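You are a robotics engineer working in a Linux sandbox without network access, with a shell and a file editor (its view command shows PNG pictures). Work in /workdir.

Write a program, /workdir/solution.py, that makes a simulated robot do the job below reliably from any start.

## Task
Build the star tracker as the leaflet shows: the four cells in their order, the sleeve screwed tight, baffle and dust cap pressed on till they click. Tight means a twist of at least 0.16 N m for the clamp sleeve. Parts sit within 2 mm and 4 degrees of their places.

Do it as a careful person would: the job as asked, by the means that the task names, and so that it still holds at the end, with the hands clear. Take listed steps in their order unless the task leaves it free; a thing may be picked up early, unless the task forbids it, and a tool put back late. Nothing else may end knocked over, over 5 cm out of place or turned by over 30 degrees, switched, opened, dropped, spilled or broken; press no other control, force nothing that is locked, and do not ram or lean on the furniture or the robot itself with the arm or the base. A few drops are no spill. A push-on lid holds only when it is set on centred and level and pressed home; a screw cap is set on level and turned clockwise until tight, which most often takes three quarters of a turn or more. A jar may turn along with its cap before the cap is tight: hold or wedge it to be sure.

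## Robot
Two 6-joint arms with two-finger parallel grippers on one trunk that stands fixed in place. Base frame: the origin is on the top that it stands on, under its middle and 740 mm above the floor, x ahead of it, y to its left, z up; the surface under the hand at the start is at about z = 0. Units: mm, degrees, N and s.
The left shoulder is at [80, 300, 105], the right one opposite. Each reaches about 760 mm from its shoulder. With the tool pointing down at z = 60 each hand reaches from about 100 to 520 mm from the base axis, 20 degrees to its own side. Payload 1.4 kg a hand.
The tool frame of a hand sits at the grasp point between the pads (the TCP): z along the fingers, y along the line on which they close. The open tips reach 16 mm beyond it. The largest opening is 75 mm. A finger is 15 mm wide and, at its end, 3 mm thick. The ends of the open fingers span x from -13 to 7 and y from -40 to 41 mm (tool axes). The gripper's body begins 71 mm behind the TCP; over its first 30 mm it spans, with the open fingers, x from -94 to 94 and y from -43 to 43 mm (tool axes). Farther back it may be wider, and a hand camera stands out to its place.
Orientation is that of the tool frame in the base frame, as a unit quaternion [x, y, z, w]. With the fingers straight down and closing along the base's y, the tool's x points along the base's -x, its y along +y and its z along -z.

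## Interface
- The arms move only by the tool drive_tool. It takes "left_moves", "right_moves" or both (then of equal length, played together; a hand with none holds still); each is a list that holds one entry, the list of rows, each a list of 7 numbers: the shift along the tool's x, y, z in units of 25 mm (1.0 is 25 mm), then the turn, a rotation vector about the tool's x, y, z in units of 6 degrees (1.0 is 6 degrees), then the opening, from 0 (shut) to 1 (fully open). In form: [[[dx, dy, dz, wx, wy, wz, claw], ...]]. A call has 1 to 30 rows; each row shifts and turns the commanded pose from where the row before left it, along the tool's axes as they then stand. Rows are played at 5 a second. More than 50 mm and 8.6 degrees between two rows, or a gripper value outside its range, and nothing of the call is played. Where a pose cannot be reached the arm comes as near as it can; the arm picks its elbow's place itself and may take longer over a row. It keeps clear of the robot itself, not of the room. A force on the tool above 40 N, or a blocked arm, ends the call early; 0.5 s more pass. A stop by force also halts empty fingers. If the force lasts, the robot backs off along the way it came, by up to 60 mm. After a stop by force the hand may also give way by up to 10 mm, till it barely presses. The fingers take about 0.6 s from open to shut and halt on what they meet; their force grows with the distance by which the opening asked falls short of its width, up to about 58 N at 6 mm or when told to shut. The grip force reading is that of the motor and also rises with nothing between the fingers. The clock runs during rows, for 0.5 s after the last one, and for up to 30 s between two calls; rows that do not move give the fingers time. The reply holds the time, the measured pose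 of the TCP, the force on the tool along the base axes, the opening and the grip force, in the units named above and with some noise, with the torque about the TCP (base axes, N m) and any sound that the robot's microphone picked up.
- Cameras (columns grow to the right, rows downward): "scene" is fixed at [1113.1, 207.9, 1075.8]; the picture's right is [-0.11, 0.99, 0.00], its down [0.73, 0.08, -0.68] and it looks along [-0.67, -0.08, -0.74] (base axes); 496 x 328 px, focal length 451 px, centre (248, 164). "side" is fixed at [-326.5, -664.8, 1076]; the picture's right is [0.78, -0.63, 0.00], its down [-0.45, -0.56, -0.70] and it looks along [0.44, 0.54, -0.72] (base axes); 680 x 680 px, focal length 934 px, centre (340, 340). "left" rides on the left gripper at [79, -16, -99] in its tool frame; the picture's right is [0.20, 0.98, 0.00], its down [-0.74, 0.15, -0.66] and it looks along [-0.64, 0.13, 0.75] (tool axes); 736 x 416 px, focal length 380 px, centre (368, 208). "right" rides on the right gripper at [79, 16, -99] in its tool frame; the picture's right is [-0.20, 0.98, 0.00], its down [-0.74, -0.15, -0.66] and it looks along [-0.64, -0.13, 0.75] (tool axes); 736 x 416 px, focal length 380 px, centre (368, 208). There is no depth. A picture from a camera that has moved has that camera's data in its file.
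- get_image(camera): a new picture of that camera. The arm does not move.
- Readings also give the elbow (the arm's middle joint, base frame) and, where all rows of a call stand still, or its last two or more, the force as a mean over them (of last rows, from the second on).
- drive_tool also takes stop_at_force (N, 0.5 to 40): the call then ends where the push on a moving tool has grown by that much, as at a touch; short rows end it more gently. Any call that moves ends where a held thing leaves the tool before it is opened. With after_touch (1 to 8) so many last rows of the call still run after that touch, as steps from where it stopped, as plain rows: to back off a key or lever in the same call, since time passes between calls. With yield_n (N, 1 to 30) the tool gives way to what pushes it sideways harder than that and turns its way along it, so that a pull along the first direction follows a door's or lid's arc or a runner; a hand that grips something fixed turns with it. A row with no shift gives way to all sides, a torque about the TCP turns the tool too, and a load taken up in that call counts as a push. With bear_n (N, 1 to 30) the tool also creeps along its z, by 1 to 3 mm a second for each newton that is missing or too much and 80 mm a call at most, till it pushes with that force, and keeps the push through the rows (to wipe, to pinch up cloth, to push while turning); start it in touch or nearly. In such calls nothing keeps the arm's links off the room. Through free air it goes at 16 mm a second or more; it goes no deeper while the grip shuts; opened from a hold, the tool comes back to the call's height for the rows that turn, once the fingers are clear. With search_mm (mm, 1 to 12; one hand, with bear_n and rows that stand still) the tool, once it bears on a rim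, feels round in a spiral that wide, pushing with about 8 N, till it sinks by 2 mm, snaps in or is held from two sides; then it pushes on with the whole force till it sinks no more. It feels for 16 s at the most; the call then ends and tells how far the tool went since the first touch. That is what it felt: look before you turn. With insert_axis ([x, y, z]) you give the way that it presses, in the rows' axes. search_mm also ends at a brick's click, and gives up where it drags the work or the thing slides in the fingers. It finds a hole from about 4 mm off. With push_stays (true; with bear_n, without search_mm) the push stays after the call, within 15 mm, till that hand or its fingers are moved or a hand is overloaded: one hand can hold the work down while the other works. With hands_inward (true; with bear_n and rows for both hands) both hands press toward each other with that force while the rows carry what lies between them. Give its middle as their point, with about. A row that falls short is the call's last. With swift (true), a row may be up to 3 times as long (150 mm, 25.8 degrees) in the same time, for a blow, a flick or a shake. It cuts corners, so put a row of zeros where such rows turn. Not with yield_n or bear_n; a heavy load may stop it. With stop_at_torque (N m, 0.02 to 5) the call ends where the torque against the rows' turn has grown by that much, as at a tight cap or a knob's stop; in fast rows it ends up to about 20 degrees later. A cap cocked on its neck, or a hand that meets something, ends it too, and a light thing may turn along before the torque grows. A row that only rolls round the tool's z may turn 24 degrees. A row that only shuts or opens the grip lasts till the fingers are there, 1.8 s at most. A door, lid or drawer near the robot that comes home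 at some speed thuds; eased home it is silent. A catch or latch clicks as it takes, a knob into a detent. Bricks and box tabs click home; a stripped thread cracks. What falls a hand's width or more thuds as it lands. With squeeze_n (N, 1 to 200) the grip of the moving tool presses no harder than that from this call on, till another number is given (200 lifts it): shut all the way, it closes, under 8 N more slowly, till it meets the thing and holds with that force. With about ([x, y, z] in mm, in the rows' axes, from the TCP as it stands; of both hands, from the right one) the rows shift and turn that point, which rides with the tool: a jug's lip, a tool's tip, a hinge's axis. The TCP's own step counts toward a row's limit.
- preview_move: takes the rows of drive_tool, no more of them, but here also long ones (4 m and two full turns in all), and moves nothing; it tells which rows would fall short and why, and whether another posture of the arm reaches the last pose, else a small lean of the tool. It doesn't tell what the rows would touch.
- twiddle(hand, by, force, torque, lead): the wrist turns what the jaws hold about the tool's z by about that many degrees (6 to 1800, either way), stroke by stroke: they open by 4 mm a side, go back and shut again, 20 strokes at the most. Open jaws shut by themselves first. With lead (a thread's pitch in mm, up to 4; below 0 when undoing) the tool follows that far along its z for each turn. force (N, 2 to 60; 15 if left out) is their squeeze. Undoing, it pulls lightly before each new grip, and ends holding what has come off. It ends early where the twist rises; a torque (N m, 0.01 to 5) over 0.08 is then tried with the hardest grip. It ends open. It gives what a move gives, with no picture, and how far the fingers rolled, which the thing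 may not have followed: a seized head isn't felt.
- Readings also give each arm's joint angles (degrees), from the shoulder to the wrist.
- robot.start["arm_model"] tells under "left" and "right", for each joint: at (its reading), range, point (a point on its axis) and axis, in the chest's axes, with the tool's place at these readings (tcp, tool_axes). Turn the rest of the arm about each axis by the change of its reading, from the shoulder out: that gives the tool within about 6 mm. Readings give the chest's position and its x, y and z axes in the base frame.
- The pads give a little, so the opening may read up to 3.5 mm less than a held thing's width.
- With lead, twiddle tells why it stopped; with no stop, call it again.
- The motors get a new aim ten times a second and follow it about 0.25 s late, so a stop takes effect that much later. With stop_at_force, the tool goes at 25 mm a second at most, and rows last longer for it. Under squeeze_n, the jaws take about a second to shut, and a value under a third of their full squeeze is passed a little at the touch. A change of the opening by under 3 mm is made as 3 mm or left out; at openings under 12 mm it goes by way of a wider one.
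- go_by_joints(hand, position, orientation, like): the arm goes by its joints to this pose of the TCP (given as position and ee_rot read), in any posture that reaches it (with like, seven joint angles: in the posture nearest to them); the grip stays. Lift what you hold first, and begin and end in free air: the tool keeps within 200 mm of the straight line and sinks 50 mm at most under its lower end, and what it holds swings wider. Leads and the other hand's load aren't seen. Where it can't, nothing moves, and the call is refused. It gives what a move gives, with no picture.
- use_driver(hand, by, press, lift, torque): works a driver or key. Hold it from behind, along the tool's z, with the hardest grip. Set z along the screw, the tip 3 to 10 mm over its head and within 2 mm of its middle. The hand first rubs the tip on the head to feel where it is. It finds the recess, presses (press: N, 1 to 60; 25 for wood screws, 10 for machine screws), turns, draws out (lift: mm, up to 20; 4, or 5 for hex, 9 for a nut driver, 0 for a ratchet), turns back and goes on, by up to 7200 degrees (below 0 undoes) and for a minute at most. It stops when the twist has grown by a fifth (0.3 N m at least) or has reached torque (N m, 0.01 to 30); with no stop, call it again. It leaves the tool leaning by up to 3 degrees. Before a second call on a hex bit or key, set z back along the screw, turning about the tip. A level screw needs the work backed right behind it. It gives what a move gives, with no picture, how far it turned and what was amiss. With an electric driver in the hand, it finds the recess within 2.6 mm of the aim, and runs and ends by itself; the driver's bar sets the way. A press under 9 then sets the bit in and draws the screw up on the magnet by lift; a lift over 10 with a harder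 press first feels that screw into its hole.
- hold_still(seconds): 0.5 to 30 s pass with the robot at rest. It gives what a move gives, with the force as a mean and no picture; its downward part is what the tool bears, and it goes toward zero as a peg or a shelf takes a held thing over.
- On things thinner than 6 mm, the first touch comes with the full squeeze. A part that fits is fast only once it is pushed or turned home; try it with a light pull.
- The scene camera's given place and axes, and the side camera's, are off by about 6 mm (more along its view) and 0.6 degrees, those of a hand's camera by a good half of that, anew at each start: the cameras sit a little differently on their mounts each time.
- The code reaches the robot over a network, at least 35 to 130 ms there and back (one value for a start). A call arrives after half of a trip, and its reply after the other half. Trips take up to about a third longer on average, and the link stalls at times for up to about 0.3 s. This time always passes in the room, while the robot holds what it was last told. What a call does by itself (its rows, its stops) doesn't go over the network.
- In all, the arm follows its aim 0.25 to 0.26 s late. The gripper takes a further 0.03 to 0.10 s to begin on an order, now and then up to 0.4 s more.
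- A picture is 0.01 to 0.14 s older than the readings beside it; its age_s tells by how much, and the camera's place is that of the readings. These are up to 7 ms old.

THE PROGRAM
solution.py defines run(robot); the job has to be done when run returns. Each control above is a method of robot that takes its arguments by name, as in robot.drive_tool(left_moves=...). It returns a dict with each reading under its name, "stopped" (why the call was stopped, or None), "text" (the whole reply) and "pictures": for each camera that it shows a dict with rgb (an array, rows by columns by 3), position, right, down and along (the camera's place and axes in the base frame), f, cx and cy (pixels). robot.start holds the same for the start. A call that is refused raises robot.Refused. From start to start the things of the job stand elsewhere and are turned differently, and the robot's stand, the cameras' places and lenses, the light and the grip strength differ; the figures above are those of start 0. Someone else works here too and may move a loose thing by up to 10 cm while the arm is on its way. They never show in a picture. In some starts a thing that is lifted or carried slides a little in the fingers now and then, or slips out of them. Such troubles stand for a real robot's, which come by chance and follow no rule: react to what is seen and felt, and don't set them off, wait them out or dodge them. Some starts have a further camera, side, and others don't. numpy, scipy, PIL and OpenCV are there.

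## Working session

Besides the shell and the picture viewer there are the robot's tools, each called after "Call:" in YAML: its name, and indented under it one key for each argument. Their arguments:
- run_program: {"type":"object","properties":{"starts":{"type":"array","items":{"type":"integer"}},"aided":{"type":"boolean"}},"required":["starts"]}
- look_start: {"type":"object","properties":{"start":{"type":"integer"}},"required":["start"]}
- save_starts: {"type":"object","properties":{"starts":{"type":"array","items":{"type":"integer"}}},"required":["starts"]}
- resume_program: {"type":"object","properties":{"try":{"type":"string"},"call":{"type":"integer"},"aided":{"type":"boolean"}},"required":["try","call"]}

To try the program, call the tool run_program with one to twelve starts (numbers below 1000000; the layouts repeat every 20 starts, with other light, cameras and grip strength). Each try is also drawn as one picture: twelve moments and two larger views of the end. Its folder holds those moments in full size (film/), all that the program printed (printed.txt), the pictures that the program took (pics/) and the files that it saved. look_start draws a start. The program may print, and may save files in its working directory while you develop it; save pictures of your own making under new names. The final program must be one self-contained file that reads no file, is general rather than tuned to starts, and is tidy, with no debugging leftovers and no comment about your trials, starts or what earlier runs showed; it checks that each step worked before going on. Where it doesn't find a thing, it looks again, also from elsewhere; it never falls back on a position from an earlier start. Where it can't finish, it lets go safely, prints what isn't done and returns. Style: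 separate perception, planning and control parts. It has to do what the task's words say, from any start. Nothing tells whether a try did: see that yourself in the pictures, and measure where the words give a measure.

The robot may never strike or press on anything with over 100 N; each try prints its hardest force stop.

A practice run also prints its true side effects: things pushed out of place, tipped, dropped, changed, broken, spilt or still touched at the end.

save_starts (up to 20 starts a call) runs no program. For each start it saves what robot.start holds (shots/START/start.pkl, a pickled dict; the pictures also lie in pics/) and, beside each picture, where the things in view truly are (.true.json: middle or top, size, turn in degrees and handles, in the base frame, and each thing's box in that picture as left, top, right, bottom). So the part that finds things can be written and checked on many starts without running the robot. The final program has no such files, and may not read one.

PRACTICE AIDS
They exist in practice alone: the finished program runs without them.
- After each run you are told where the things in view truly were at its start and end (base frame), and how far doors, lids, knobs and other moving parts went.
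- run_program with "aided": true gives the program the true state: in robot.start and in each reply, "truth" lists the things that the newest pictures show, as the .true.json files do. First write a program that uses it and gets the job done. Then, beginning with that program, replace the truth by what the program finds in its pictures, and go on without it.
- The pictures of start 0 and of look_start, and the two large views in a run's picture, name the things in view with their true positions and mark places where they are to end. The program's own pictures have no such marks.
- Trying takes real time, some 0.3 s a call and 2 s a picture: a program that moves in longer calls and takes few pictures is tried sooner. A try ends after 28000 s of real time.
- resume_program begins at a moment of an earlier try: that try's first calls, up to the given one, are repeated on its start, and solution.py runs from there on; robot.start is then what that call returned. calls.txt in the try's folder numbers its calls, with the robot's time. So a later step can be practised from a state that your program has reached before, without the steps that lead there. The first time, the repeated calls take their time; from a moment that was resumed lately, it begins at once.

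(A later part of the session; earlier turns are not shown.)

Call:
run_program:
  starts: [66,67,68,69,70,71,72,73,74,75,76,77]
  aided: true

```text
start 66: the program ran to its end; ended at 666 s after 426 calls; force stops 0; side effects: none; picture: runs/026_start66/film.png
truly, at the start (base frame, mm): filter cell middle [141.0, -480.0, 9.0], turned -4.0 degrees; thick lens cell middle [366.0, -64.0, 13.0], turned -47.0 degrees; aperture cell middle [225.0, 1.0, 8.0], turned 100.0 degrees; thin lens cell middle [376.0, -287.0, 10.0], turned 91.0 degrees; clamp sleeve middle [466.0, 105.0, 28.0], turned -42.0 degrees; light baffle middle [180.0, -337.0, 28.0], turned -23.0 degrees; dust cap middle [165.0, -121.0, 12.0], turned 30.0 degrees; leaflet middle [586.0, -269.0, 133.0], turned -76.0 degrees
truly, at the end (base frame, mm): filter cell middle [280.0, -180.0, 66.0], turned 102.0 degrees; thick lens cell middle [280.0, -179.0, 82.0], turned -49.0 degrees; aperture cell middle [280.0, -180.0, 97.0], turned 37.0 degrees; thin lens cell middle [281.0, -180.0, 110.0], turned 121.0 degrees; clamp sleeve middle [280.0, -180.0, 92.0], turned 53.0 degrees; light baffle middle [280.0, -180.0, 153.0], turned -81.0 degrees; dust cap middle [280.0, -180.0, 186.0], turned 30.0 degrees; leaflet middle [586.0, -269.0, 133.0], turned -76.0 degrees
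TROUBLE stopped in row 6 (right hand): the held thing left the tool; the commanded pose is
END 666.3 calls 427 pics 77 cpu 75

start 67: the program ran to its end; ended at 682 s after 455 calls; force stops 0; side effects: none; picture: runs/026_start67/film.png
truly, at the start (base frame, mm): filter cell middle [152.0, -207.0, 9.0], turned 8.0 degrees; thick lens cell middle [392.0, -14.0, 13.0], turned -130.0 degrees; aperture cell middle [425.0, -163.0, 8.0], turned -67.0 degrees; thin lens cell middle [232.0, -302.0, 10.0], turned 123.0 degrees; clamp sleeve middle [273.0, -49.0, 28.0], turned 158.0 degrees; light baffle middle [411.0, -330.0, 28.0], turned -54.0 degrees; dust cap middle [222.0, 118.0, 12.0], turned 149.0 degrees; leaflet middle [596.0, -205.0, 133.0], turned -98.0 degrees
truly, at the end (base frame, mm): filter cell middle [280.0, -180.0, 66.0], turned 70.0 degrees; thick lens cell middle [279.0, -180.0, 82.0], turned -146.0 degrees; aperture cell middle [279.0, -180.0, 97.0], turned -22.0 degrees; thin lens cell middle [279.0, -180.0, 110.0], turned -161.0 degrees; clamp sleeve middle [280.0, -180.0, 92.0], turned -117.0 degrees; light baffle middle [280.0, -180.0, 153.0], turned -21.0 degrees; dust cap middle [280.0, -180.0, 186.0], turned 107.0 degrees; leaflet middle [596.0, -205.0, 133.0], turned -98.0 degrees
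TROUBLE a pose is out of reach
TROUBLE a pose is out of reach
END 681.6 calls 456 pics 81 cpu 74

start 68: the program ran to its end; ended at 730 s after 464 calls; force stops 0; side effects: none; picture: runs/026_start68/film.png
truly, at the start (base frame, mm): filter cell middle [157.0, -86.0, 9.0], turned -26.0 degrees; thick lens cell middle [305.0, 164.0, 13.0], turned 146.0 degrees; aperture cell middle [67.0, 104.0, 8.0], turned 106.0 degrees; thin lens cell middle [227.0, 153.0, 10.0], turned 166.0 degrees; clamp sleeve middle [437.0, -13.0, 28.0], turned 167.0 degrees; light baffle middle [342.0, -121.0, 28.0], turned -145.0 degrees; dust cap middle [254.0, 371.0, 12.0], turned -12.0 degrees; leaflet middle [608.0, -14.0, 133.0], turned -91.0 degrees
truly, at the end (base frame, mm): filter cell middle [280.0, 20.0, 66.0], turned 40.0 degrees; thick lens cell middle [280.0, 20.0, 82.0], turned 132.0 degrees; aperture cell middle [279.0, 20.0, 97.0], turned -164.0 degrees; thin lens cell middle [279.0, 20.0, 110.0], turned 163.0 degrees; clamp sleeve middle [280.0, 20.0, 92.0], turned 70.0 degrees; light baffle middle [280.0, 20.0, 153.0], turned -110.0 degrees; dust cap middle [280.0, 20.0, 186.0], turned -117.0 degrees
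TROUBLE the dust cap is not home
END 730.3 calls 465 pics 82 cpu 95

start 69: the program ran to its end; ended at 701 s after 446 calls; force stops 0; side effects: none; picture: runs/026_start69/film.png
truly, at the start (base frame, mm): filter cell middle [206.0, -184.0, 9.0], turned 19.0 degrees; thick lens cell middle [306.0, 121.0, 13.0], turned 145.0 degrees; aperture cell middle [206.0, 72.0, 8.0], turned -13.0 degrees; thin lens cell middle [337.0, -221.0, 10.0], turned 48.0 degrees; clamp sleeve middle [366.0, -91.0, 28.0], turned 83.0 degrees; light baffle middle [254.0, -272.0, 28.0], turned -93.0 degrees; dust cap middle [64.0, 104.0, 12.0], turned -158.0 degrees; leaflet middle [607.0, -87.0, 133.0], turned -83.0 degrees
truly, at the end (base frame, mm): filter cell middle [280.0, -80.0, 66.0], turned 50.0 degrees; thick lens cell middle [280.0, -80.0, 82.0], turned 130.0 degrees; aperture cell middle [280.0, -80.0, 97.0], turned -45.0 degrees; thin lens cell middle [280.0, -81.0, 110.0], turned 91.0 degrees; clamp sleeve middle [280.0, -80.0, 92.0], turned -121.0 degrees; light baffle middle [280.0, -80.0, 153.0], turned -17.0 degrees; dust cap middle [280.0, -80.0, 186.0], turned -83.0 degrees; sensor housing middle [40.0, 730.0, 35.0], turned -90.0 degrees
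END 701.0 calls 447 pics 82 cpu 96

start 70: the program ran to its end; ended at 682 s after 435 calls; force stops 0; side effects: none; picture: runs/026_start70/film.png
truly, at the start (base frame, mm): filter cell middle [168.0, -189.0, 9.0], turned 29.0 degrees; thick lens cell middle [206.0, 196.0, 13.0], turned 3.0 degrees; aperture cell middle [346.0, 160.0, 8.0], turned -64.0 degrees; thin lens cell middle [163.0, -39.0, 10.0], turned -75.0 degrees; clamp sleeve middle [407.0, -79.0, 28.0], turned 86.0 degrees; light baffle middle [370.0, -193.0, 28.0], turned 67.0 degrees; dust cap middle [327.0, 377.0, 12.0], turned 53.0 degrees; leaflet middle [592.0, 28.0, 133.0], turned -79.0 degrees
truly, at the end (base frame, mm): filter cell middle [280.0, 20.0, 66.0], turned 40.0 degrees; thick lens cell middle [279.0, 20.0, 82.0], turned -12.0 degrees; aperture cell middle [279.0, 20.0, 97.0], turned -96.0 degrees; thin lens cell middle [279.0, 20.0, 110.0], turned -59.0 degrees; clamp sleeve middle [280.0, 20.0, 92.0], turned -64.0 degrees; light baffle middle [280.0, 20.0, 153.0], turned 110.0 degrees; dust cap middle [280.0, 20.0, 186.0], turned -37.0 degrees
END 682.3 calls 436 pics 73 cpu 85

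start 71: the program ran to its end; ended at 787 s after 496 calls; force stops 0; side effects: none; picture: runs/026_start71/film.png
truly, at the start (base frame, mm): filter cell middle [279.0, -311.0, 9.0], turned 8.0 degrees; thick lens cell middle [181.0, 163.0, 13.0], turned 97.0 degrees; aperture cell middle [370.0, 233.0, 8.0], turned -161.0 degrees; thin lens cell middle [354.0, -208.0, 10.0], turned 5.0 degrees; clamp sleeve middle [436.0, -81.0, 28.0], turned 127.0 degrees; light baffle middle [170.0, -74.0, 28.0], turned 153.0 degrees; dust cap middle [286.0, 276.0, 12.0], turned 14.0 degrees; leaflet middle [618.0, 84.0, 133.0], turned -89.0 degrees
truly, at the end (base frame, mm): filter cell middle [280.0, 20.0, 66.0], turned 110.0 degrees; thick lens cell middle [280.0, 19.0, 82.0], turned 82.0 degrees; aperture cell middle [280.0, 19.0, 97.0], turned 169.0 degrees; thin lens cell middle [280.0, 19.0, 110.0], turned 50.0 degrees; clamp sleeve middle [280.0, 20.0, 92.0], turned 99.0 degrees; light baffle middle [280.0, 20.0, 153.0], turned -168.0 degrees; dust cap middle [280.0, 20.0, 186.0], turned -23.0 degrees
TROUBLE stopped in row 5 (left hand): the held thing left the tool; the commanded pose is 
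TROUBLE the dust cap has moved
END 786.9 calls 497 pics 88 cpu 95

start 72: the program ran to its end; ended at 1127 s after 778 calls; force stops 0; side effects: none; picture: runs/026_start72/film.png
truly, at the start (base frame, mm): filter cell middle [437.0, -162.0, 9.0], turned 13.0 degrees; thick lens cell middle [103.0, -141.0, 13.0], turned -39.0 degrees; aperture cell middle [402.0, 264.0, 8.0], turned 16.0 degrees; thin lens cell middle [417.0, -362.0, 10.0], turned -134.0 degrees; clamp sleeve middle [324.0, 119.0, 28.0], turned -102.0 degrees; light baffle middle [295.0, -277.0, 28.0], turned 169.0 degrees; dust cap middle [352.0, 16.0, 12.0], turned -18.0 degrees; leaflet middle [588.0, -46.0, 133.0], turned -89.0 degrees
truly, at the end (base frame, mm): filter cell middle [280.0, -80.0, 66.0], turned 94.0 degrees; thick lens cell middle [280.0, -80.0, 82.0], turned -23.0 degrees; aperture cell middle [280.0, -80.0, 97.0], turned -47.0 degrees; thin lens cell middle [280.0, -80.0, 110.0], turned -89.0 degrees; clamp sleeve middle [280.0, -80.0, 92.0], turned 56.0 degrees; light baffle middle [280.0, -80.0, 153.0], turned 171.0 degrees; dust cap middle [280.0, -80.0, 186.0], turned 9.0 degrees
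TROUBLE the hand does not settle over the stack
TROUBLE the hand does not settle over the stack
TROUBLE the hand does not settle over the stack
TROUBLE the hand does not settle over the stack
TROUBLE the hand does not settle over the stack
END 1127.4 calls 779 pics 147 cpu 155

start 73: the program ran to its end; ended at 690 s after 435 calls; force stops 0; side effects: none; picture: runs/026_start73/film.png
truly, at the start (base frame, mm): filter cell middle [260.0, -329.0, 9.0], turned -55.0 degrees; thick lens cell middle [275.0, 83.0, 13.0], turned 92.0 degrees; aperture cell middle [150.0, 35.0, 8.0], turned 6.0 degrees; thin lens cell middle [347.0, -285.0, 10.0], turned 118.0 degrees; clamp sleeve middle [368.0, 35.0, 28.0], turned 92.0 degrees; light baffle middle [394.0, -151.0, 28.0], turned 101.0 degrees; dust cap middle [343.0, 251.0, 12.0], turned 73.0 degrees; leaflet middle [585.0, -149.0, 133.0], turned -98.0 degrees
truly, at the end (base frame, mm): filter cell middle [280.0, -30.0, 66.0], turned 76.0 degrees; thick lens cell middle [280.0, -31.0, 82.0], turned 119.0 degrees; aperture cell middle [280.0, -31.0, 97.0], turned -27.0 degrees; thin lens cell middle [280.0, -31.0, 110.0], turned 161.0 degrees; clamp sleeve middle [280.0, -30.0, 92.0], turned 171.0 degrees; light baffle middle [280.0, -30.0, 153.0], turned 133.0 degrees; dust cap middle [280.0, -30.0, 186.0], turned 11.0 degrees; leaflet middle [585.0, -149.0, 133.0], turned -98.0 degrees
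END 690.2 calls 436 pics 76 cpu 93

start 74: the program ran to its end; ended at 745 s after 482 calls; force stops 0; side effects: none; picture: runs/026_start74/film.png
truly, at the start (base frame, mm): filter cell middle [236.0, -338.0, 9.0], turned 89.0 degrees; thick lens cell middle [154.0, 53.0, 13.0], turned 138.0 degrees; aperture cell middle [70.0, 88.0, 8.0], turned -154.0 degrees; thin lens cell middle [356.0, -105.0, 11.0], turned -102.0 degrees; clamp sleeve middle [366.0, 91.0, 28.0], turned 52.0 degrees; light baffle middle [189.0, -160.0, 28.0], turned -51.0 degrees; dust cap middle [408.0, 251.0, 12.0], turned -20.0 degrees; leaflet middle [611.0, -154.0, 133.0], turned -88.0 degrees
truly, at the end (base frame, mm): filter cell middle [280.0, -80.0, 66.0], turned -179.0 degrees; thick lens cell middle [280.0, -79.0, 82.0], turned 109.0 degrees; aperture cell middle [280.0, -79.0, 97.0], turned -77.0 degrees; thin lens cell middle [279.0, -79.0, 110.0], turned -14.0 degrees; clamp sleeve middle [280.0, -80.0, 92.0], turned 179.0 degrees; light baffle middle [280.0, -80.0, 153.0], turned -20.0 degrees; dust cap middle [280.0, -80.0, 186.0], turned -65.0 degrees; sensor housing middle [40.0, 730.0, 35.0], turned -90.0 degrees
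TROUBLE stopped in row 5 (left hand): the held thing left the tool; the commanded pose is 
END 744.7 calls 483 pics 84 cpu 95

start 75: the program ran to its end; ended at 792 s after 500 calls; force stops 0; side effects: none; picture: runs/026_start75/film.png
truly, at the start (base frame, mm): filter cell middle [147.0, -199.0, 9.0], turned 100.0 degrees; thick lens cell middle [91.0, 148.0, 13.0], turned -178.0 degrees; aperture cell middle [363.0, -90.0, 8.0], turned 156.0 degrees; thin lens cell middle [107.0, -13.0, 10.0], turned -39.0 degrees; clamp sleeve middle [352.0, 128.0, 28.0], turned -134.0 degrees; light baffle middle [292.0, -177.0, 28.0], turned 97.0 degrees; dust cap middle [245.0, 209.0, 12.0], turned -106.0 degrees; leaflet middle [560.0, -132.0, 133.0], turned -90.0 degrees
truly, at the end (base frame, mm): filter cell middle [230.0, -30.0, 66.0], turned 170.0 degrees; thick lens cell middle [230.0, -30.0, 82.0], turned 136.0 degrees; aperture cell middle [230.0, -30.0, 97.0], turned -177.0 degrees; thin lens cell middle [230.0, -30.0, 110.0], turned -11.0 degrees; clamp sleeve middle [230.0, -30.0, 92.0], turned 137.0 degrees; light baffle middle [230.0, -30.0, 153.0], turned 130.0 degrees; dust cap middle [230.0, -30.0, 186.0], turned -119.0 degrees; leaflet middle [560.0, -132.0, 133.0], turned -90.0 degrees
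TROUBLE a pose is out of reach
TROUBLE a pose is out of reach
TROUBLE the stack is not seen
TROUBLE the stack is not seen
TROUBLE the clamp sleeve is not seen in the hand
END 791.5 calls 501 pics 102 cpu 90

start 76: the program ran to its end; ended at 661 s after 426 calls; force stops 0; side effects: none; picture: runs/026_start76/film.png
truly, at the start (base frame, mm): filter cell middle [114.0, -119.0, 9.0], turned -122.0 degrees; thick lens cell middle [292.0, 174.0, 13.0], turned 142.0 degrees; aperture cell middle [222.0, 335.0, 8.0], turned 56.0 degrees; thin lens cell middle [287.0, -209.0, 10.0], turned -69.0 degrees; clamp sleeve middle [444.0, -43.0, 28.0], turned -64.0 degrees; light baffle middle [290.0, -373.0, 28.0], turned -23.0 degrees; dust cap middle [425.0, 166.0, 12.0], turned 135.0 degrees; leaflet middle [606.0, -43.0, 133.0], turned -90.0 degrees
truly, at the end (base frame, mm): filter cell middle [280.0, 20.0, 66.0], turned -123.0 degrees; thick lens cell middle [279.0, 20.0, 82.0], turned 114.0 degrees; aperture cell middle [279.0, 20.0, 97.0], turned -65.0 degrees; thin lens cell middle [279.0, 20.0, 110.0], turned -22.0 degrees; clamp sleeve middle [280.0, 20.0, 92.0], turned 65.0 degrees; light baffle middle [280.0, 20.0, 153.0], turned 25.0 degrees; dust cap middle [280.0, 20.0, 186.0], turned 107.0 degrees
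END 660.7 calls 427 pics 75 cpu 73

start 77: the program ran to its end; ended at 790 s after 489 calls; force stops 0; side effects: none; picture: runs/026_start77/film.png
truly, at the start (base frame, mm): filter cell middle [230.0, -251.0, 9.0], turned -134.0 degrees; thick lens cell middle [171.0, -159.0, 13.0], turned 89.0 degrees; aperture cell middle [165.0, 71.0, 8.0], turned 84.0 degrees; thin lens cell middle [326.0, 40.0, 10.0], turned -163.0 degrees; clamp sleeve middle [289.0, 215.0, 28.0], turned -19.0 degrees; light baffle middle [359.0, -132.0, 28.0], turned -143.0 degrees; dust cap middle [94.0, 158.0, 12.0], turned 162.0 degrees; leaflet middle [550.0, -87.0, 133.0], turned -92.0 degrees
truly, at the end (base frame, mm): filter cell middle [230.0, -30.0, 66.0], turned -10.0 degrees; thick lens cell middle [230.0, -31.0, 82.0], turned 106.0 degrees; aperture cell middle [230.0, -31.0, 97.0], turned 84.0 degrees; thin lens cell middle [230.0, -30.0, 110.0], turned -104.0 degrees; clamp sleeve middle [230.0, -30.0, 92.0], turned 60.0 degrees; light baffle middle [230.0, -30.0, 154.0], turned -84.0 degrees; dust cap middle [230.0, -30.0, 188.0], turned 116.0 degrees
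TROUBLE stopped in row 5 (right hand): the held thing left the tool; the commanded pose is
TROUBLE the light baffle is not home
END 790.1 calls 490 pics 90 cpu 96
```

```bash
cd /workdir; awk '/== light baffle 0/,/END/' runs/026_start77/out.txt | grep -v "held \[\|jig \[" | cut -c1-170
```

```text
== light baffle 0 573.4
fetch light baffle (np.float64(0.8950212328868569), 'right', np.int64(29))
   angle 28 75.0 [ 28.4   3.8 123.7  25.3   0.3   4.7]
route right 3.0 2 228 202
  pic 53 call 351 right
  pic 54 call 353 right
  pic 55 call 361 right
     TRUE light baffle [358.0, -131.0, 72.0] tilt 0 z [43.0, 100.0]
   slide 1.5
route right 0.0 1 196 180
STOP stopped in row 5 (right hand): the held thing left the tool; the commanded pose is now the measured one []
TROUBLE stopped in row 5 (right hand): the held thing left the tool; the commanded pose is now the measured one
== light baffle 1 594.4
best_of right 9.01794331756674 [ 41.1   3.9 102.   70.7   2.7 -28.1]
route right 0.1 1 112 108
  pic 56 call 365 right
     TRUE light baffle [347.0, -83.0, 28.0] tilt 0 z [0.0, 56.0]
   found light baffle [348.7 -82.9  -0.5  -0.1   0.   -0. ] [n155 sight0.70 e0.65 c0.98 s0.8]
fetch light baffle (np.float64(2.436555647540634), 'right', np.int64(29))
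   angle 28 75.0 [ 35.3   7.1 119.8  26.1   4.2  -2.5]
route right 2.7 1 144 132
  pic 57 call 367 right
  pic 58 call 369 right
  pic 59 call 374 right
     TRUE light baffle [345.0, -82.0, 74.0] tilt 0 z [45.0, 102.0]
   slide 2.7
route right 3.0 1 200 150
  pic 60 call 376 right
     TRUE light baffle [231.0, -27.0, 179.0] tilt 1 z [150.0, 207.0]
   miss 135.5 [ 0.5  2.1 14.8] 0.4 grip [  12.9   -0.1   31.3   59.1 -142.5  -14.4]
  pic 61 call 382 right
     TRUE light baffle [230.0, -29.0, 163.0] tilt 0 z [135.0, 191.0]
   miss 135.5 [0.3 0.9 0.1] 0.3 grip [  12.9   -0.1   31.2   59.2 -142.6  -14.3]
  pic 62 call 387 right
     TRUE light baffle [229.0, -31.0, 163.0] tilt 0 z [135.0, 191.0]
   miss 135.5 [-0.8 -0.6 -0.1] 0.5 grip [  12.9   -0.    31.2   59.2 -142.6  -14.3]
  pic 63 call 389 right
     TRUE light baffle [230.0, -30.0, 164.0] tilt 0 z [136.0, 192.0]
   miss 135.5 [ 0.  -0.   0.6] 0.8 grip [  12.9   -0.2   31.3   59.1 -142.5  -14.5]
  pic 64 call 392 right
     TRUE light baffle [230.0, -30.0, 157.0] tilt 0 z [129.0, 186.0]
   miss 129 [0.3 0.6 0.5] 0.7 grip [  12.9   -0.1   31.2   59.2 -142.5  -14.4]
   miss 129 [0.3 0.6 0.5] 0.7 grip [  12.9   -0.1   31.2   59.2 -142.5  -14.4]
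  pic 65 call 395 right
     TRUE light baffle [230.0, -30.0, 154.0] tilt 0 z [126.0, 182.0]
   loose light baffle [n225 sight1.00 e0.93 c0.98 s2.1] False
   sits light baffle [ 0.9  1.  -0.3] 0.5
best_of left 4.442792756044487 [-61.6   4.8  93.   54.4  -1.4  -1.4]
route right 0.9 1 463 458
route left 0.7 2 506 495
  pic 66 call 398 left
   loose light baffle [n224 sight1.00 e0.95 c0.98 s3.7] False
  pic 67 call 400 left
   loose light baffle [n225 sight1.00 e0.90 c0.97 s3.8] False
   push 8 [0.4, -0.3, 12.9] 57.1 0
   push 12 [-0.4, 0.9, 16.7] 57.1 0
   push 16 [0.1, 0.2, 20.3] 57.1 0
   push 20 [-0.8, 1.1, 21.0] 57.1 0
  HEARD snap call 411
   push 24 [0.8, 1.1, 24.0] 57.1 1
  pic 68 call 415 left
     TRUE light baffle [230.0, -30.0, 153.0] tilt 0 z [125.0, 181.0]
   loose light baffle [n225 sight1.00 e0.91 c0.98 s4.3] False
   sits light baffle [-1.6  2.  -4.9] 0.9
TROUBLE the light baffle is not home
== light baffle 2 680.8
   sits light baffle [-1.6  2.  -4.9] 0.9
fetch light baffle (np.float64(3.7623796214356124), 'left', np.int64(29))
   angle 28 75.0 [-59.4   5.5  92.4  55.3  -9.6  14.3]
  pic 69 call 417 left
   loose light baffle [n225 sight1.00 e0.94 c0.98 s4.4] False
  pic 70 call 419 left
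   loose light baffle [n227 sight1.00 e0.90 c0.98 s4.6] False
  HEARD pop call 423
  pic 71 call 424 left
     TRUE light baffle [229.0, -29.0, 184.0] tilt 1 z [155.0, 212.0]
   slide 1.3
  pic 72 call 426 left
     TRUE light baffle [230.0, -33.0, 185.0] tilt 1 z [157.0, 213.0]
   miss 135.5 [-0.8 -0.3 17.5] 0.3 grip [  11.2    0.2   33.2  -97.7 -125.3   22. ]
  pic 73 call 430 left
     TRUE light baffle [231.0, -33.0, 167.0] tilt 0 z [138.0, 195.0]
   miss 135.5 [ 1.  -2.8  3.2] 0.2 grip [  11.2    0.2   33.2  -97.7 -125.3   22. ]
  pic 74 call 433 left
     TRUE light baffle [230.0, -30.0, 163.0] tilt 1 z [134.0, 191.0]
   miss 135.5 [-0.2  0.2 -0.6] 0.5 grip [  11.2    0.2   33.2  -97.6 -125.3   22. ]
  pic 75 call 435 left
     TRUE light baffle [230.0, -30.0, 157.0] tilt 0 z [129.0, 186.0]
   miss 129 [-0.1  0.3  0.5] 0.3 grip [  11.2    0.2   33.2  -97.7 -125.3   22. ]
   miss 129 [-0.1  0.3  0.5] 0.3 grip [  11.2    0.2   33.2  -97.7 -125.3   22. ]
  pic 76 call 438 left
     TRUE light baffle [230.0, -30.0, 154.0] tilt 0 z [126.0, 182.0]
   loose light baffle [n222 sight1.00 e0.96 c0.98 s2.1] False
   sits light baffle [ 0.9 -0.8 -0.4] 0.3
best_of right 3.627799395150986 [ 54.3  -6.3 103.6  55.8   7.3  -7.8]
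route left 0.9 2 511 507
route right 3.0 2 453 442
  pic 77 call 441 right
   loose light baffle [n226 sight1.00 e0.90 c0.97 s2.1] False
  pic 78 call 443 right
   loose light baffle [n226 sight1.00 e0.77 c0.97 s1.6] False
   push 8 [1.0, 0.1, 14.5] 56.8 1
  pic 79 call 452 right
   loose light baffle [n226 sight1.00 e0.91 c0.97 s2.1] False
   sits light baffle [ 0.7  1.2 -0.3] 0.6
== dust cap 0 734.2
fetch dust cap (np.float64(1.6893776815994412), 'right', np.int64(11))
   angle 35 75.0 [ 82.1  22.2 102.5  21.6  12.9 -12.5]
route right 3.0 1 241 213
  pic 80 call 454 right
  pic 81 call 456 right
  pic 82 call 464 right
     TRUE dust cap [93.0, 157.0, 48.0] tilt 1 z [36.0, 61.0]
   slide 0.6
route right 3.0 1 248 225
  pic 83 call 466 right
     TRUE dust cap [231.0, -29.0, 219.0] tilt 0 z [208.0, 231.0]
   miss 184.5 [ 0.1  0.4 23.9] 0.7 grip [ 11.6   0.   26.6 122.  -93.9 -38.3]
  pic 84 call 469 right
     TRUE dust cap [231.0, -30.0, 197.0] tilt 0 z [185.0, 208.0]
   miss 184.5 [ 0.6 -0.1 -0.1] 0.1 grip [ 11.6   0.   26.6 122.  -93.9 -38.3]
  pic 85 call 471 right
     TRUE dust cap [230.0, -30.0, 191.0] tilt 0 z [180.0, 203.0]
   miss 179 [-0.2 -0.7  0. ] 0.5 grip [ 11.7   0.1  26.5 121.9 -93.9 -38.4]
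   miss 179 [-0.2 -0.7  0. ] 0.5 grip [ 11.7   0.1  26.5 121.9 -93.9 -38.4]
  pic 86 call 474 right
     TRUE dust cap [230.0, -30.0, 189.0] tilt 0 z [177.0, 200.0]
   loose dust cap [n169 sight1.00 e0.79 c0.99 s0.2] False
   sits dust cap [-0.1 -0.2  3.6] 0.0
best_of right 4.064907530087732 [ 55.2 -11.7 100.6  56.4   2.7   2.4]
  pic 87 call 476 right
   loose dust cap [n165 sight1.00 e0.79 c0.99 s1.0] False
  pic 88 call 478 right
   loose dust cap [n160 sight1.00 e0.79 c0.99 s1.1] False
   push 8 [-0.9, -0.5, 10.8] 26.2 1
  HEARD snap call 484
   push 12 [0.2, -0.9, 13.1] 26.2 2
  pic 89 call 488 right
     TRUE dust cap [230.0, -30.0, 188.0] tilt 0 z [176.0, 199.0]
   loose dust cap [n166 sight1.00 e0.87 c0.98 s1.7] False
   sits dust cap [-0.2 -0.4  0.3] 0.1
END 790.1 calls 490 pics 90 cpu 96
```

```bash
cd /workdir/dev; export OMP_NUM_THREADS=1 OPENBLAS_NUM_THREADS=1; python3 rp.py 026_start77 "[65,66,67,68]" 2 "(200,560,0,260)" 2; grep -A3 "pic 6[5-8] " ../runs/026_start77/out.txt | grep "pic\|jig"; for s in ../runs/026_start*; do grep "TRUE light baffle \[2[38]" $s/out.txt | tail -3 | awk '{printf "%s%s ", $10,$11}'; grep "TRUE dust cap \[2[38]" $s/out.txt | tail -3 | awk '{printf "%s%s ", $10,$11}'; echo; done
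```

```text
pic 65
   jig [n126 sight0.28 e0.71 c0.98 s1.3]
   loose light baffle [n225 sight1.00 e0.92 c0.98 s2.0] False
pic 66
   jig [n76 sight0.20 e0.61 c0.97 s3.6]
   loose light baffle [n224 sight1.00 e0.95 c0.98 s3.7] False
pic 67
   jig [n80 sight0.21 e0.69 c0.99 s2.3]
   loose light baffle [n225 sight1.00 e0.92 c0.97 s3.9] False
pic 68
   jig [n82 sight0.21 e0.61 c0.97 s1.5]
   loose light baffle [n225 sight1.00 e0.92 c0.98 s3.3] False
  pic 65 call 395 right
   jig [n130 sight0.28 e0.70 c0.98 s1.1]
  pic 66 call 398 left
   jig [n77 sight0.20 e0.61 c0.97 s3.6]
  pic 67 call 400 left
   jig [n80 sight0.21 e0.72 c0.99 s2.5]
  pic 68 call 415 left
   jig [n74 sight0.19 e0.61 c0.96 s1.5]
[130.0,188.0] [126.0,182.0] [125.0,181.0] [179.0,202.0] [176.0,199.0] [175.0,198.0] 
[129.0,185.0] [126.0,182.0] [125.0,181.0] [177.0,201.0] [176.0,199.0] [175.0,198.0] 
[135.0,193.0] [126.0,182.0] [125.0,181.0] [178.0,202.0] [176.0,199.0] [175.0,198.0] 
[129.0,185.0] [126.0,182.0] [125.0,181.0] [178.0,201.0] [176.0,199.0] [175.0,198.0] 
[129.0,185.0] [126.0,182.0] [125.0,181.0] [178.0,201.0] [176.0,199.0] [175.0,198.0] 
[130.0,186.0] [126.0,182.0] [125.0,181.0] [179.0,202.0] [176.0,199.0] [175.0,198.0] 
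[129.0,186.0] [126.0,182.0] [125.0,181.0] [180.0,204.0] [176.0,199.0] [175.0,198.0] 
[129.0,186.0] [126.0,182.0] [125.0,181.0] [179.0,202.0] [176.0,199.0] [175.0,198.0] 
[126.0,183.0] [126.0,182.0] [125.0,181.0] [176.0,200.0] [176.0,199.0] [175.0,198.0] 
[129.0,186.0] [126.0,182.0] [125.0,181.0] [179.0,202.0] [176.0,199.0] [175.0,198.0] 
[126.0,183.0] [126.0,182.0] [125.0,181.0] [177.0,201.0] [176.0,199.0] [175.0,198.0] 
[134.0,191.0] [129.0,186.0] [126.0,182.0] [180.0,203.0] [177.0,200.0] [176.0,199.0] 
```

View /workdir/dev/v/a.png

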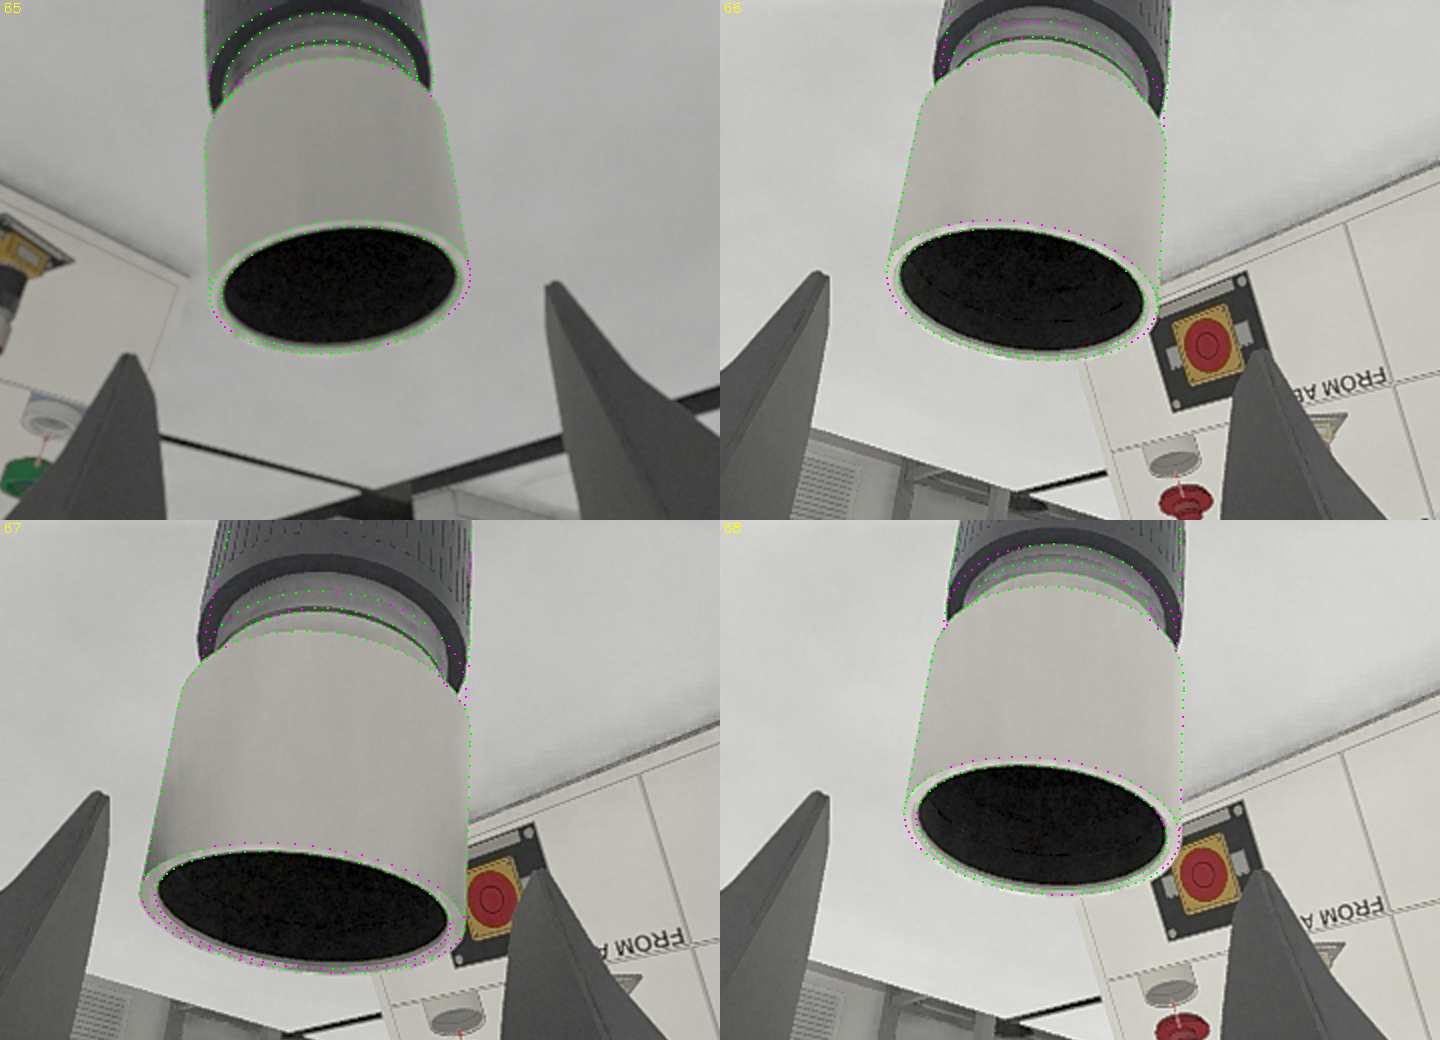

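```bash
cd /workdir; grep -n "== \|TROUBLE" runs/026_start72/out.txt | tr '\n' ';' | cut -c1-1200; echo; awk '/== clamp sleeve 0/,/== clamp sleeve 2/' runs/026_start72/out.txt | grep -v "^stroke" | cut -c1-150 | head -90
```

```text
29:== filter cell 0 36.5;62:== thick lens cell 0 100.2;98:== aperture cell 0 133.3;140:== thin lens cell 0 178.5;172:== clamp sleeve 0 211.6;227:TROUBLE the hand does not settle over the stack;228:== clamp sleeve 1 282.0;276:TROUBLE the hand does not settle over the stack;277:== clamp sleeve 2 320.6;357:TROUBLE the hand does not settle over the stack;358:== clamp sleeve 3 412.5;459:TROUBLE the hand does not settle over the stack;460:== clamp sleeve 4 505.3;531:TROUBLE the hand does not settle over the stack;532:== clamp sleeve 5 575.7;583:TROUBLE the hand does not settle over the stack;584:== clamp sleeve 6 619.6;726:== light baffle 0 983.8;783:== dust cap 0 1059.6;

== clamp sleeve 0 211.6
fetch clamp sleeve (np.float64(12.225913893558179), 'left', np.int64(44))
   angle 70 75.0 [-52.6  21.4 108.4  51.9  21.9  48.5]
  pic 40 call 132 left
   jig [n55 sight0.08 e0.85 c0.97 s1.7]
  pic 41 call 134 left
  pic 42 call 143 left
     TRUE clamp sleeve [325.0, 120.0, 68.0] tilt 90 z [38.0, 98.0]
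   held [n199 sight0.82 e0.71 c0.97 s4.5]
   slid? [n199 sight0.82 e0.77 c0.97 s1.1]
   slide 4.1
route left 1.3 1 303 264
  pic 43 call 145 left
     TRUE clamp sleeve [277.0, -77.0, 163.0] tilt 176 z [121.0, 205.0]
   held [n195 sight0.81 e0.87 c1.00 s1.8]
   jig [n185 sight0.28 e0.46 c0.94 s1.0]
   miss 123.5 [-2.8  3.   8.6] 2.6 grip [  27.3    0.5   15.7   15.8 -114.4   -9.8]
  pic 44 call 151 left
     TRUE aperture cell [281.0, -81.0, 97.0] tilt 0 z [89.0, 105.0]
     TRUE thin lens cell [281.0, -81.0, 110.0] tilt 0 z [100.0, 120.0]
     TRUE clamp sleeve [280.0, -82.0, 159.0] tilt 180 z [120.0, 199.0]
   held [n194 sight0.80 e0.86 c1.00 s1.8]
   jig [n180 sight0.28 e0.71 c0.99 s1.3]
   miss 123.5 [ 0.9 -3.   5.5] 1.7 grip [  27.3    0.5   15.7   15.9 -114.4   -9.8]
  pic 45 call 157 left
     TRUE thick lens cell [280.0, -80.0, 82.0] tilt 1 z [69.0, 95.0]
     TRUE aperture cell [281.0, -81.0, 97.0] tilt 1 z [89.0, 106.0]
     TRUE thin lens cell [281.0, -81.0, 110.0] tilt 1 z [100.0, 121.0]
     TRUE clamp sleeve [281.0, -83.0, 160.0] tilt 178 z [120.0, 200.0]
   held [n194 sight0.80 e0.84 c1.00 s2.0]
   jig [n186 sight0.29 e0.54 c0.98 s0.8]
   miss 123.5 [ 1.2 -2.4  5. ] 0.3 grip [  27.4    0.4   15.6   15.8 -114.4   -9.9]
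  pic 46 call 163 left
     TRUE thick lens cell [280.0, -80.0, 82.0] tilt 0 z [69.0, 94.0]
     TRUE aperture cell [281.0, -81.0, 97.0] tilt 0 z [89.0, 105.0]
     TRUE thin lens cell [281.0, -81.0, 110.0] tilt 0 z [100.0, 120.0]
     TRUE clamp sleeve [280.0, -81.0, 159.0] tilt 180 z [120.0, 199.0]
   held [n194 sight0.80 e0.85 c1.00 s1.9]
   jig [n180 sight0.28 e0.71 c0.99 s1.5]
   miss 123.5 [ 0.2 -1.2  5.5] 1.9 grip [  27.3    0.5   15.6   15.8 -114.4   -9.8]
  pic 47 call 169 left
     TRUE thick lens cell [280.0, -81.0, 82.0] tilt 1 z [69.0, 95.0]
     TRUE aperture cell [281.0, -81.0, 97.0] tilt 1 z [89.0, 106.0]
     TRUE thin lens cell [281.0, -82.0, 110.0] tilt 1 z [100.0, 121.0]
     TRUE clamp sleeve [281.0, -83.0, 160.0] tilt 178 z [119.0, 200.0]
   held [n195 sight0.81 e0.84 c1.00 s1.9]
   jig [n186 sight0.29 e0.59 c0.99 s0.7]
   miss 123.5 [ 1.4 -2.7  5. ] 0.3 grip [  27.3    0.5   15.6   15.8 -114.4   -9.9]
  pic 48 call 175 left
     TRUE thick lens cell [281.0, -81.0, 82.0] tilt 1 z [69.0, 94.0]
     TRUE thin lens cell [281.0, -81.0, 110.0] tilt 1 z [100.0, 121.0]
     TRUE clamp sleeve [283.0, -82.0, 159.0] tilt 179 z [120.0, 199.0]
   held [n196 sight0.81 e0.87 c1.00 s1.7]
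   jig [n182 sight0.28 e0.64 c1.00 s1.2]
   miss 123.5 [ 2.4 -2.5  5.2] 1.2 grip [  27.2    0.5   15.7   15.8 -114.5   -9.9]
TROUBLE the hand does not settle over the stack
== clamp sleeve 1 282.0
  pic 49 call 182 left
     TRUE thick lens cell [280.0, -81.0, 82.0] tilt 0 z [69.0, 94.0]
     TRUE aperture cell [281.0, -81.0, 97.0] tilt 0 z [89.0, 105.0]
     TRUE thin lens cell [280.0, -81.0, 110.0] tilt 0 z [100.0, 120.0]
     TRUE clamp sleeve [278.0, -79.0, 160.0] tilt 179 z [120.0, 200.0]
   held [n192 sight0.79 e0.86 c1.00 s3.3]
   jig [n195 sight0.30 e0.52 c0.98 s2.1]
   slide 1.3
  pic 50 call 184 left
     TRUE clamp sleeve [278.0, -78.0, 160.0] tilt 179 z [120.0, 200.0]
   held [n192 sight0.79 e0.88 c1.00 s3.5]
   jig [n194 sight0.30 e0.48 c0.99 s0.5]
   miss 123.5 [-4.5  4.9  4.2] 2.7 grip [  29.7    0.1   13.7   15.7 -113.8   -9.8]
  pic 51 call 190 left
     TRUE thick lens cell [281.0, -81.0, 82.0] tilt 0 z [69.0, 94.0]
     TRUE thin lens cell [281.0, -81.0, 110.0] tilt 0 z [100.0, 120.0]
     TRUE clamp sleeve [284.0, -82.0, 160.0] tilt 179 z [120.0, 199.0]
   held [n196 sight0.81 e0.83 c1.00 s1.9]
   jig [n184 sight0.29 e0.69 c0.99 s1.2]
   miss 123.5 [ 4.6 -2.3  5.3] 1.7 grip [  27.2    0.3   15.5   15.6 -114.6  -10.1]
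  pic 52 call 196 left
     TRUE thick lens cell [280.0, -80.0, 82.0] tilt 0 z [69.0, 94.0]
     TRUE aperture cell [280.0, -80.0, 97.0] tilt 0 z [89.0, 105.0]
     TRUE thin lens cell [279.0, -80.0, 110.0] tilt 0 z [100.0, 120.0]
     TRUE clamp sleeve [282.0, -82.0, 159.0] tilt 179 z [120.0, 199.0]
   held [n195 sight0.81 e0.80 c1.00 s2.5]
   jig [n189 sight0.29 e0.56 c0.98 s1.8]
   miss 123.5 [ 1.2 -0.5  4.8] 1.0 grip [  28.4    0.3   14.6   15.5 -114.2  -10.2]
  pic 53 call 201 left
   held [n192 sight0.79 e0.86 c1.00 s2.9]
   jig [n190 sight0.29 e0.53 c0.99 s2.3]
   miss 123.5 [0.4 0.  4.6] 1.4 grip [  28.9    0.2   14.2   15.6 -114.1  -10.1]
  pic 54 call 206 left
```

```bash
cd /workdir/dev; export OMP_NUM_THREADS=1 OPENBLAS_NUM_THREADS=1; grep -n "found clamp" ../runs/026_start*/out.txt | cut -c1-160; python3 rp.py 026_start72 "[3,4,40,41,42,43]" 1 None 2
```

```text
../runs/026_start66/out.txt:20:   found clamp sleeve [ 480.1   76.4   28.9 -102.6   39.5  102.7] [n385 sight1.00 e0.83 c0.98 s1.8]
../runs/026_start67/out.txt:20:   found clamp sleeve [238.7 -29.3  28.9  17.1  88.9 -17.2] [n265 sight0.88 e0.83 c1.00 s0.8]
../runs/026_start68/out.txt:25:   found clamp sleeve [399.9  -4.9  28.3  10.2  89.6 -10.3] [n296 sight1.00 e0.70 c0.99 s1.1]
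../runs/026_start69/out.txt:22:   found clamp sleeve [370.7 -49.7  27.2  73.9  66.1 -74.1] [n291 sight0.95 e0.79 c0.98 s0.9]
../runs/026_start70/out.txt:21:   found clamp sleeve [412.2 -41.5  27.8  72.2  67.3 -72.2] [n327 sight1.00 e0.83 c1.00 s0.6]
../runs/026_start71/out.txt:20:   found clamp sleeve [ 406.3 -110.5   27.8  -28.9   86.6   28.9] [n181 sight1.00 e0.97 c0.99 s1.8]
../runs/026_start71/out.txt:211:   found clamp sleeve [ 374.8 -285.5   28.2  -94.9   48.3   94.9] [n296 sight0.97 e0.77 c1.00 s0.8]
../runs/026_start72/out.txt:20:   found clamp sleeve [330.9 152.2  25.8  78.   62.6 -79. ] [n186 sight0.73 e0.90 c1.00 s2.5]
../runs/026_start72/out.txt:599:   found clamp sleeve [334.1 330.   29.8  68.4  69.7 -68.3] [n105 sight0.68 e0.95 c1.00 s2.3]
../runs/026_start73/out.txt:20:   found clamp sleeve [363.8  71.5  28.   68.   70.1 -68. ] [n291 sight1.00 e0.79 c0.99 s1.2]
../runs/026_start74/out.txt:21:   found clamp sleeve [342.4  65.2  27.2 -40.3  83.4  40.3] [n254 sight1.00 e0.79 c0.99 s1.6]
../runs/026_start74/out.txt:206:   found clamp sleeve [ 405.9   90.7   27.8  103.5   38.7 -103.5] [n283 sight0.93 e0.72 c1.00 s0.4]
../runs/026_start75/out.txt:23:   found clamp sleeve [332.5 102.5  32.7 -36.5  84.9  35.3] [n264 sight0.87 e0.78 c0.99 s1.7]
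../runs/026_start76/out.txt:22:   found clamp sleeve [459.  -79.2  27.9 -88.1  54.7  88.2] [n366 sight1.00 e0.82 c0.97 s1.6]
../runs/026_start77/out.txt:20:   found clamp sleeve [ 327.1  203.6   28.2 -117.    19.5  117.1] [n335 sight1.00 e0.96 c0.99 s0.5]
pic 3
   jig None
   found clamp sleeve [318.8 132.4  24.8  78.4  59.5 -82. ] [n183 sight0.72 e0.93 c0.99 s1.7]
   found light baffle [ 269.7 -300.6    3.3    0.1    1.2    0.4] [n240 sight1.00 e0.73 c0.94 s1.7]
   found aperture cell [ 284.6 -125.    28.3   -3.4   -1.5    0.6] [n197 sight1.00 e0.46 c0.97 s3.2]
pic 4
   found dust cap [345.4   0.3   7.4  -1.8  -0.4   0.3] [n202 sight1.00 e0.74 c0.96 s1.3]
   found filter cell [ 425.8 -188.1   10.2   -1.3   -0.1    0.3] [n205 sight1.00 e0.70 c0.84 s0.9]
   found clamp sleeve [312.2  66.8  32.9 -59.3  77.8  56.9] [n185 sight0.61 e0.81 c0.99 s1.4]
   found light baffle [ 275.6 -299.1   12.8   -0.8    0.9    0.5] [n166 sight0.69 e0.64 c0.95 s2.2]
   found aperture cell [ 288.  -333.5  -21.9    2.2    1.1    0.4] [n201 sight1.00 e0.46 c0.98 s2.5]
pic 40
   jig [n55 sight0.08 e0.85 c0.97 s1.3]
pic 41
pic 42
   held [n199 sight0.82 e0.72 c0.97 s4.5]
   slid? [n199 sight0.82 e0.77 c0.97 s1.1]
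pic 43
   held [n195 sight0.81 e0.87 c1.00 s1.8]
   jig [n185 sight0.28 e0.47 c0.93 s1.2]
```

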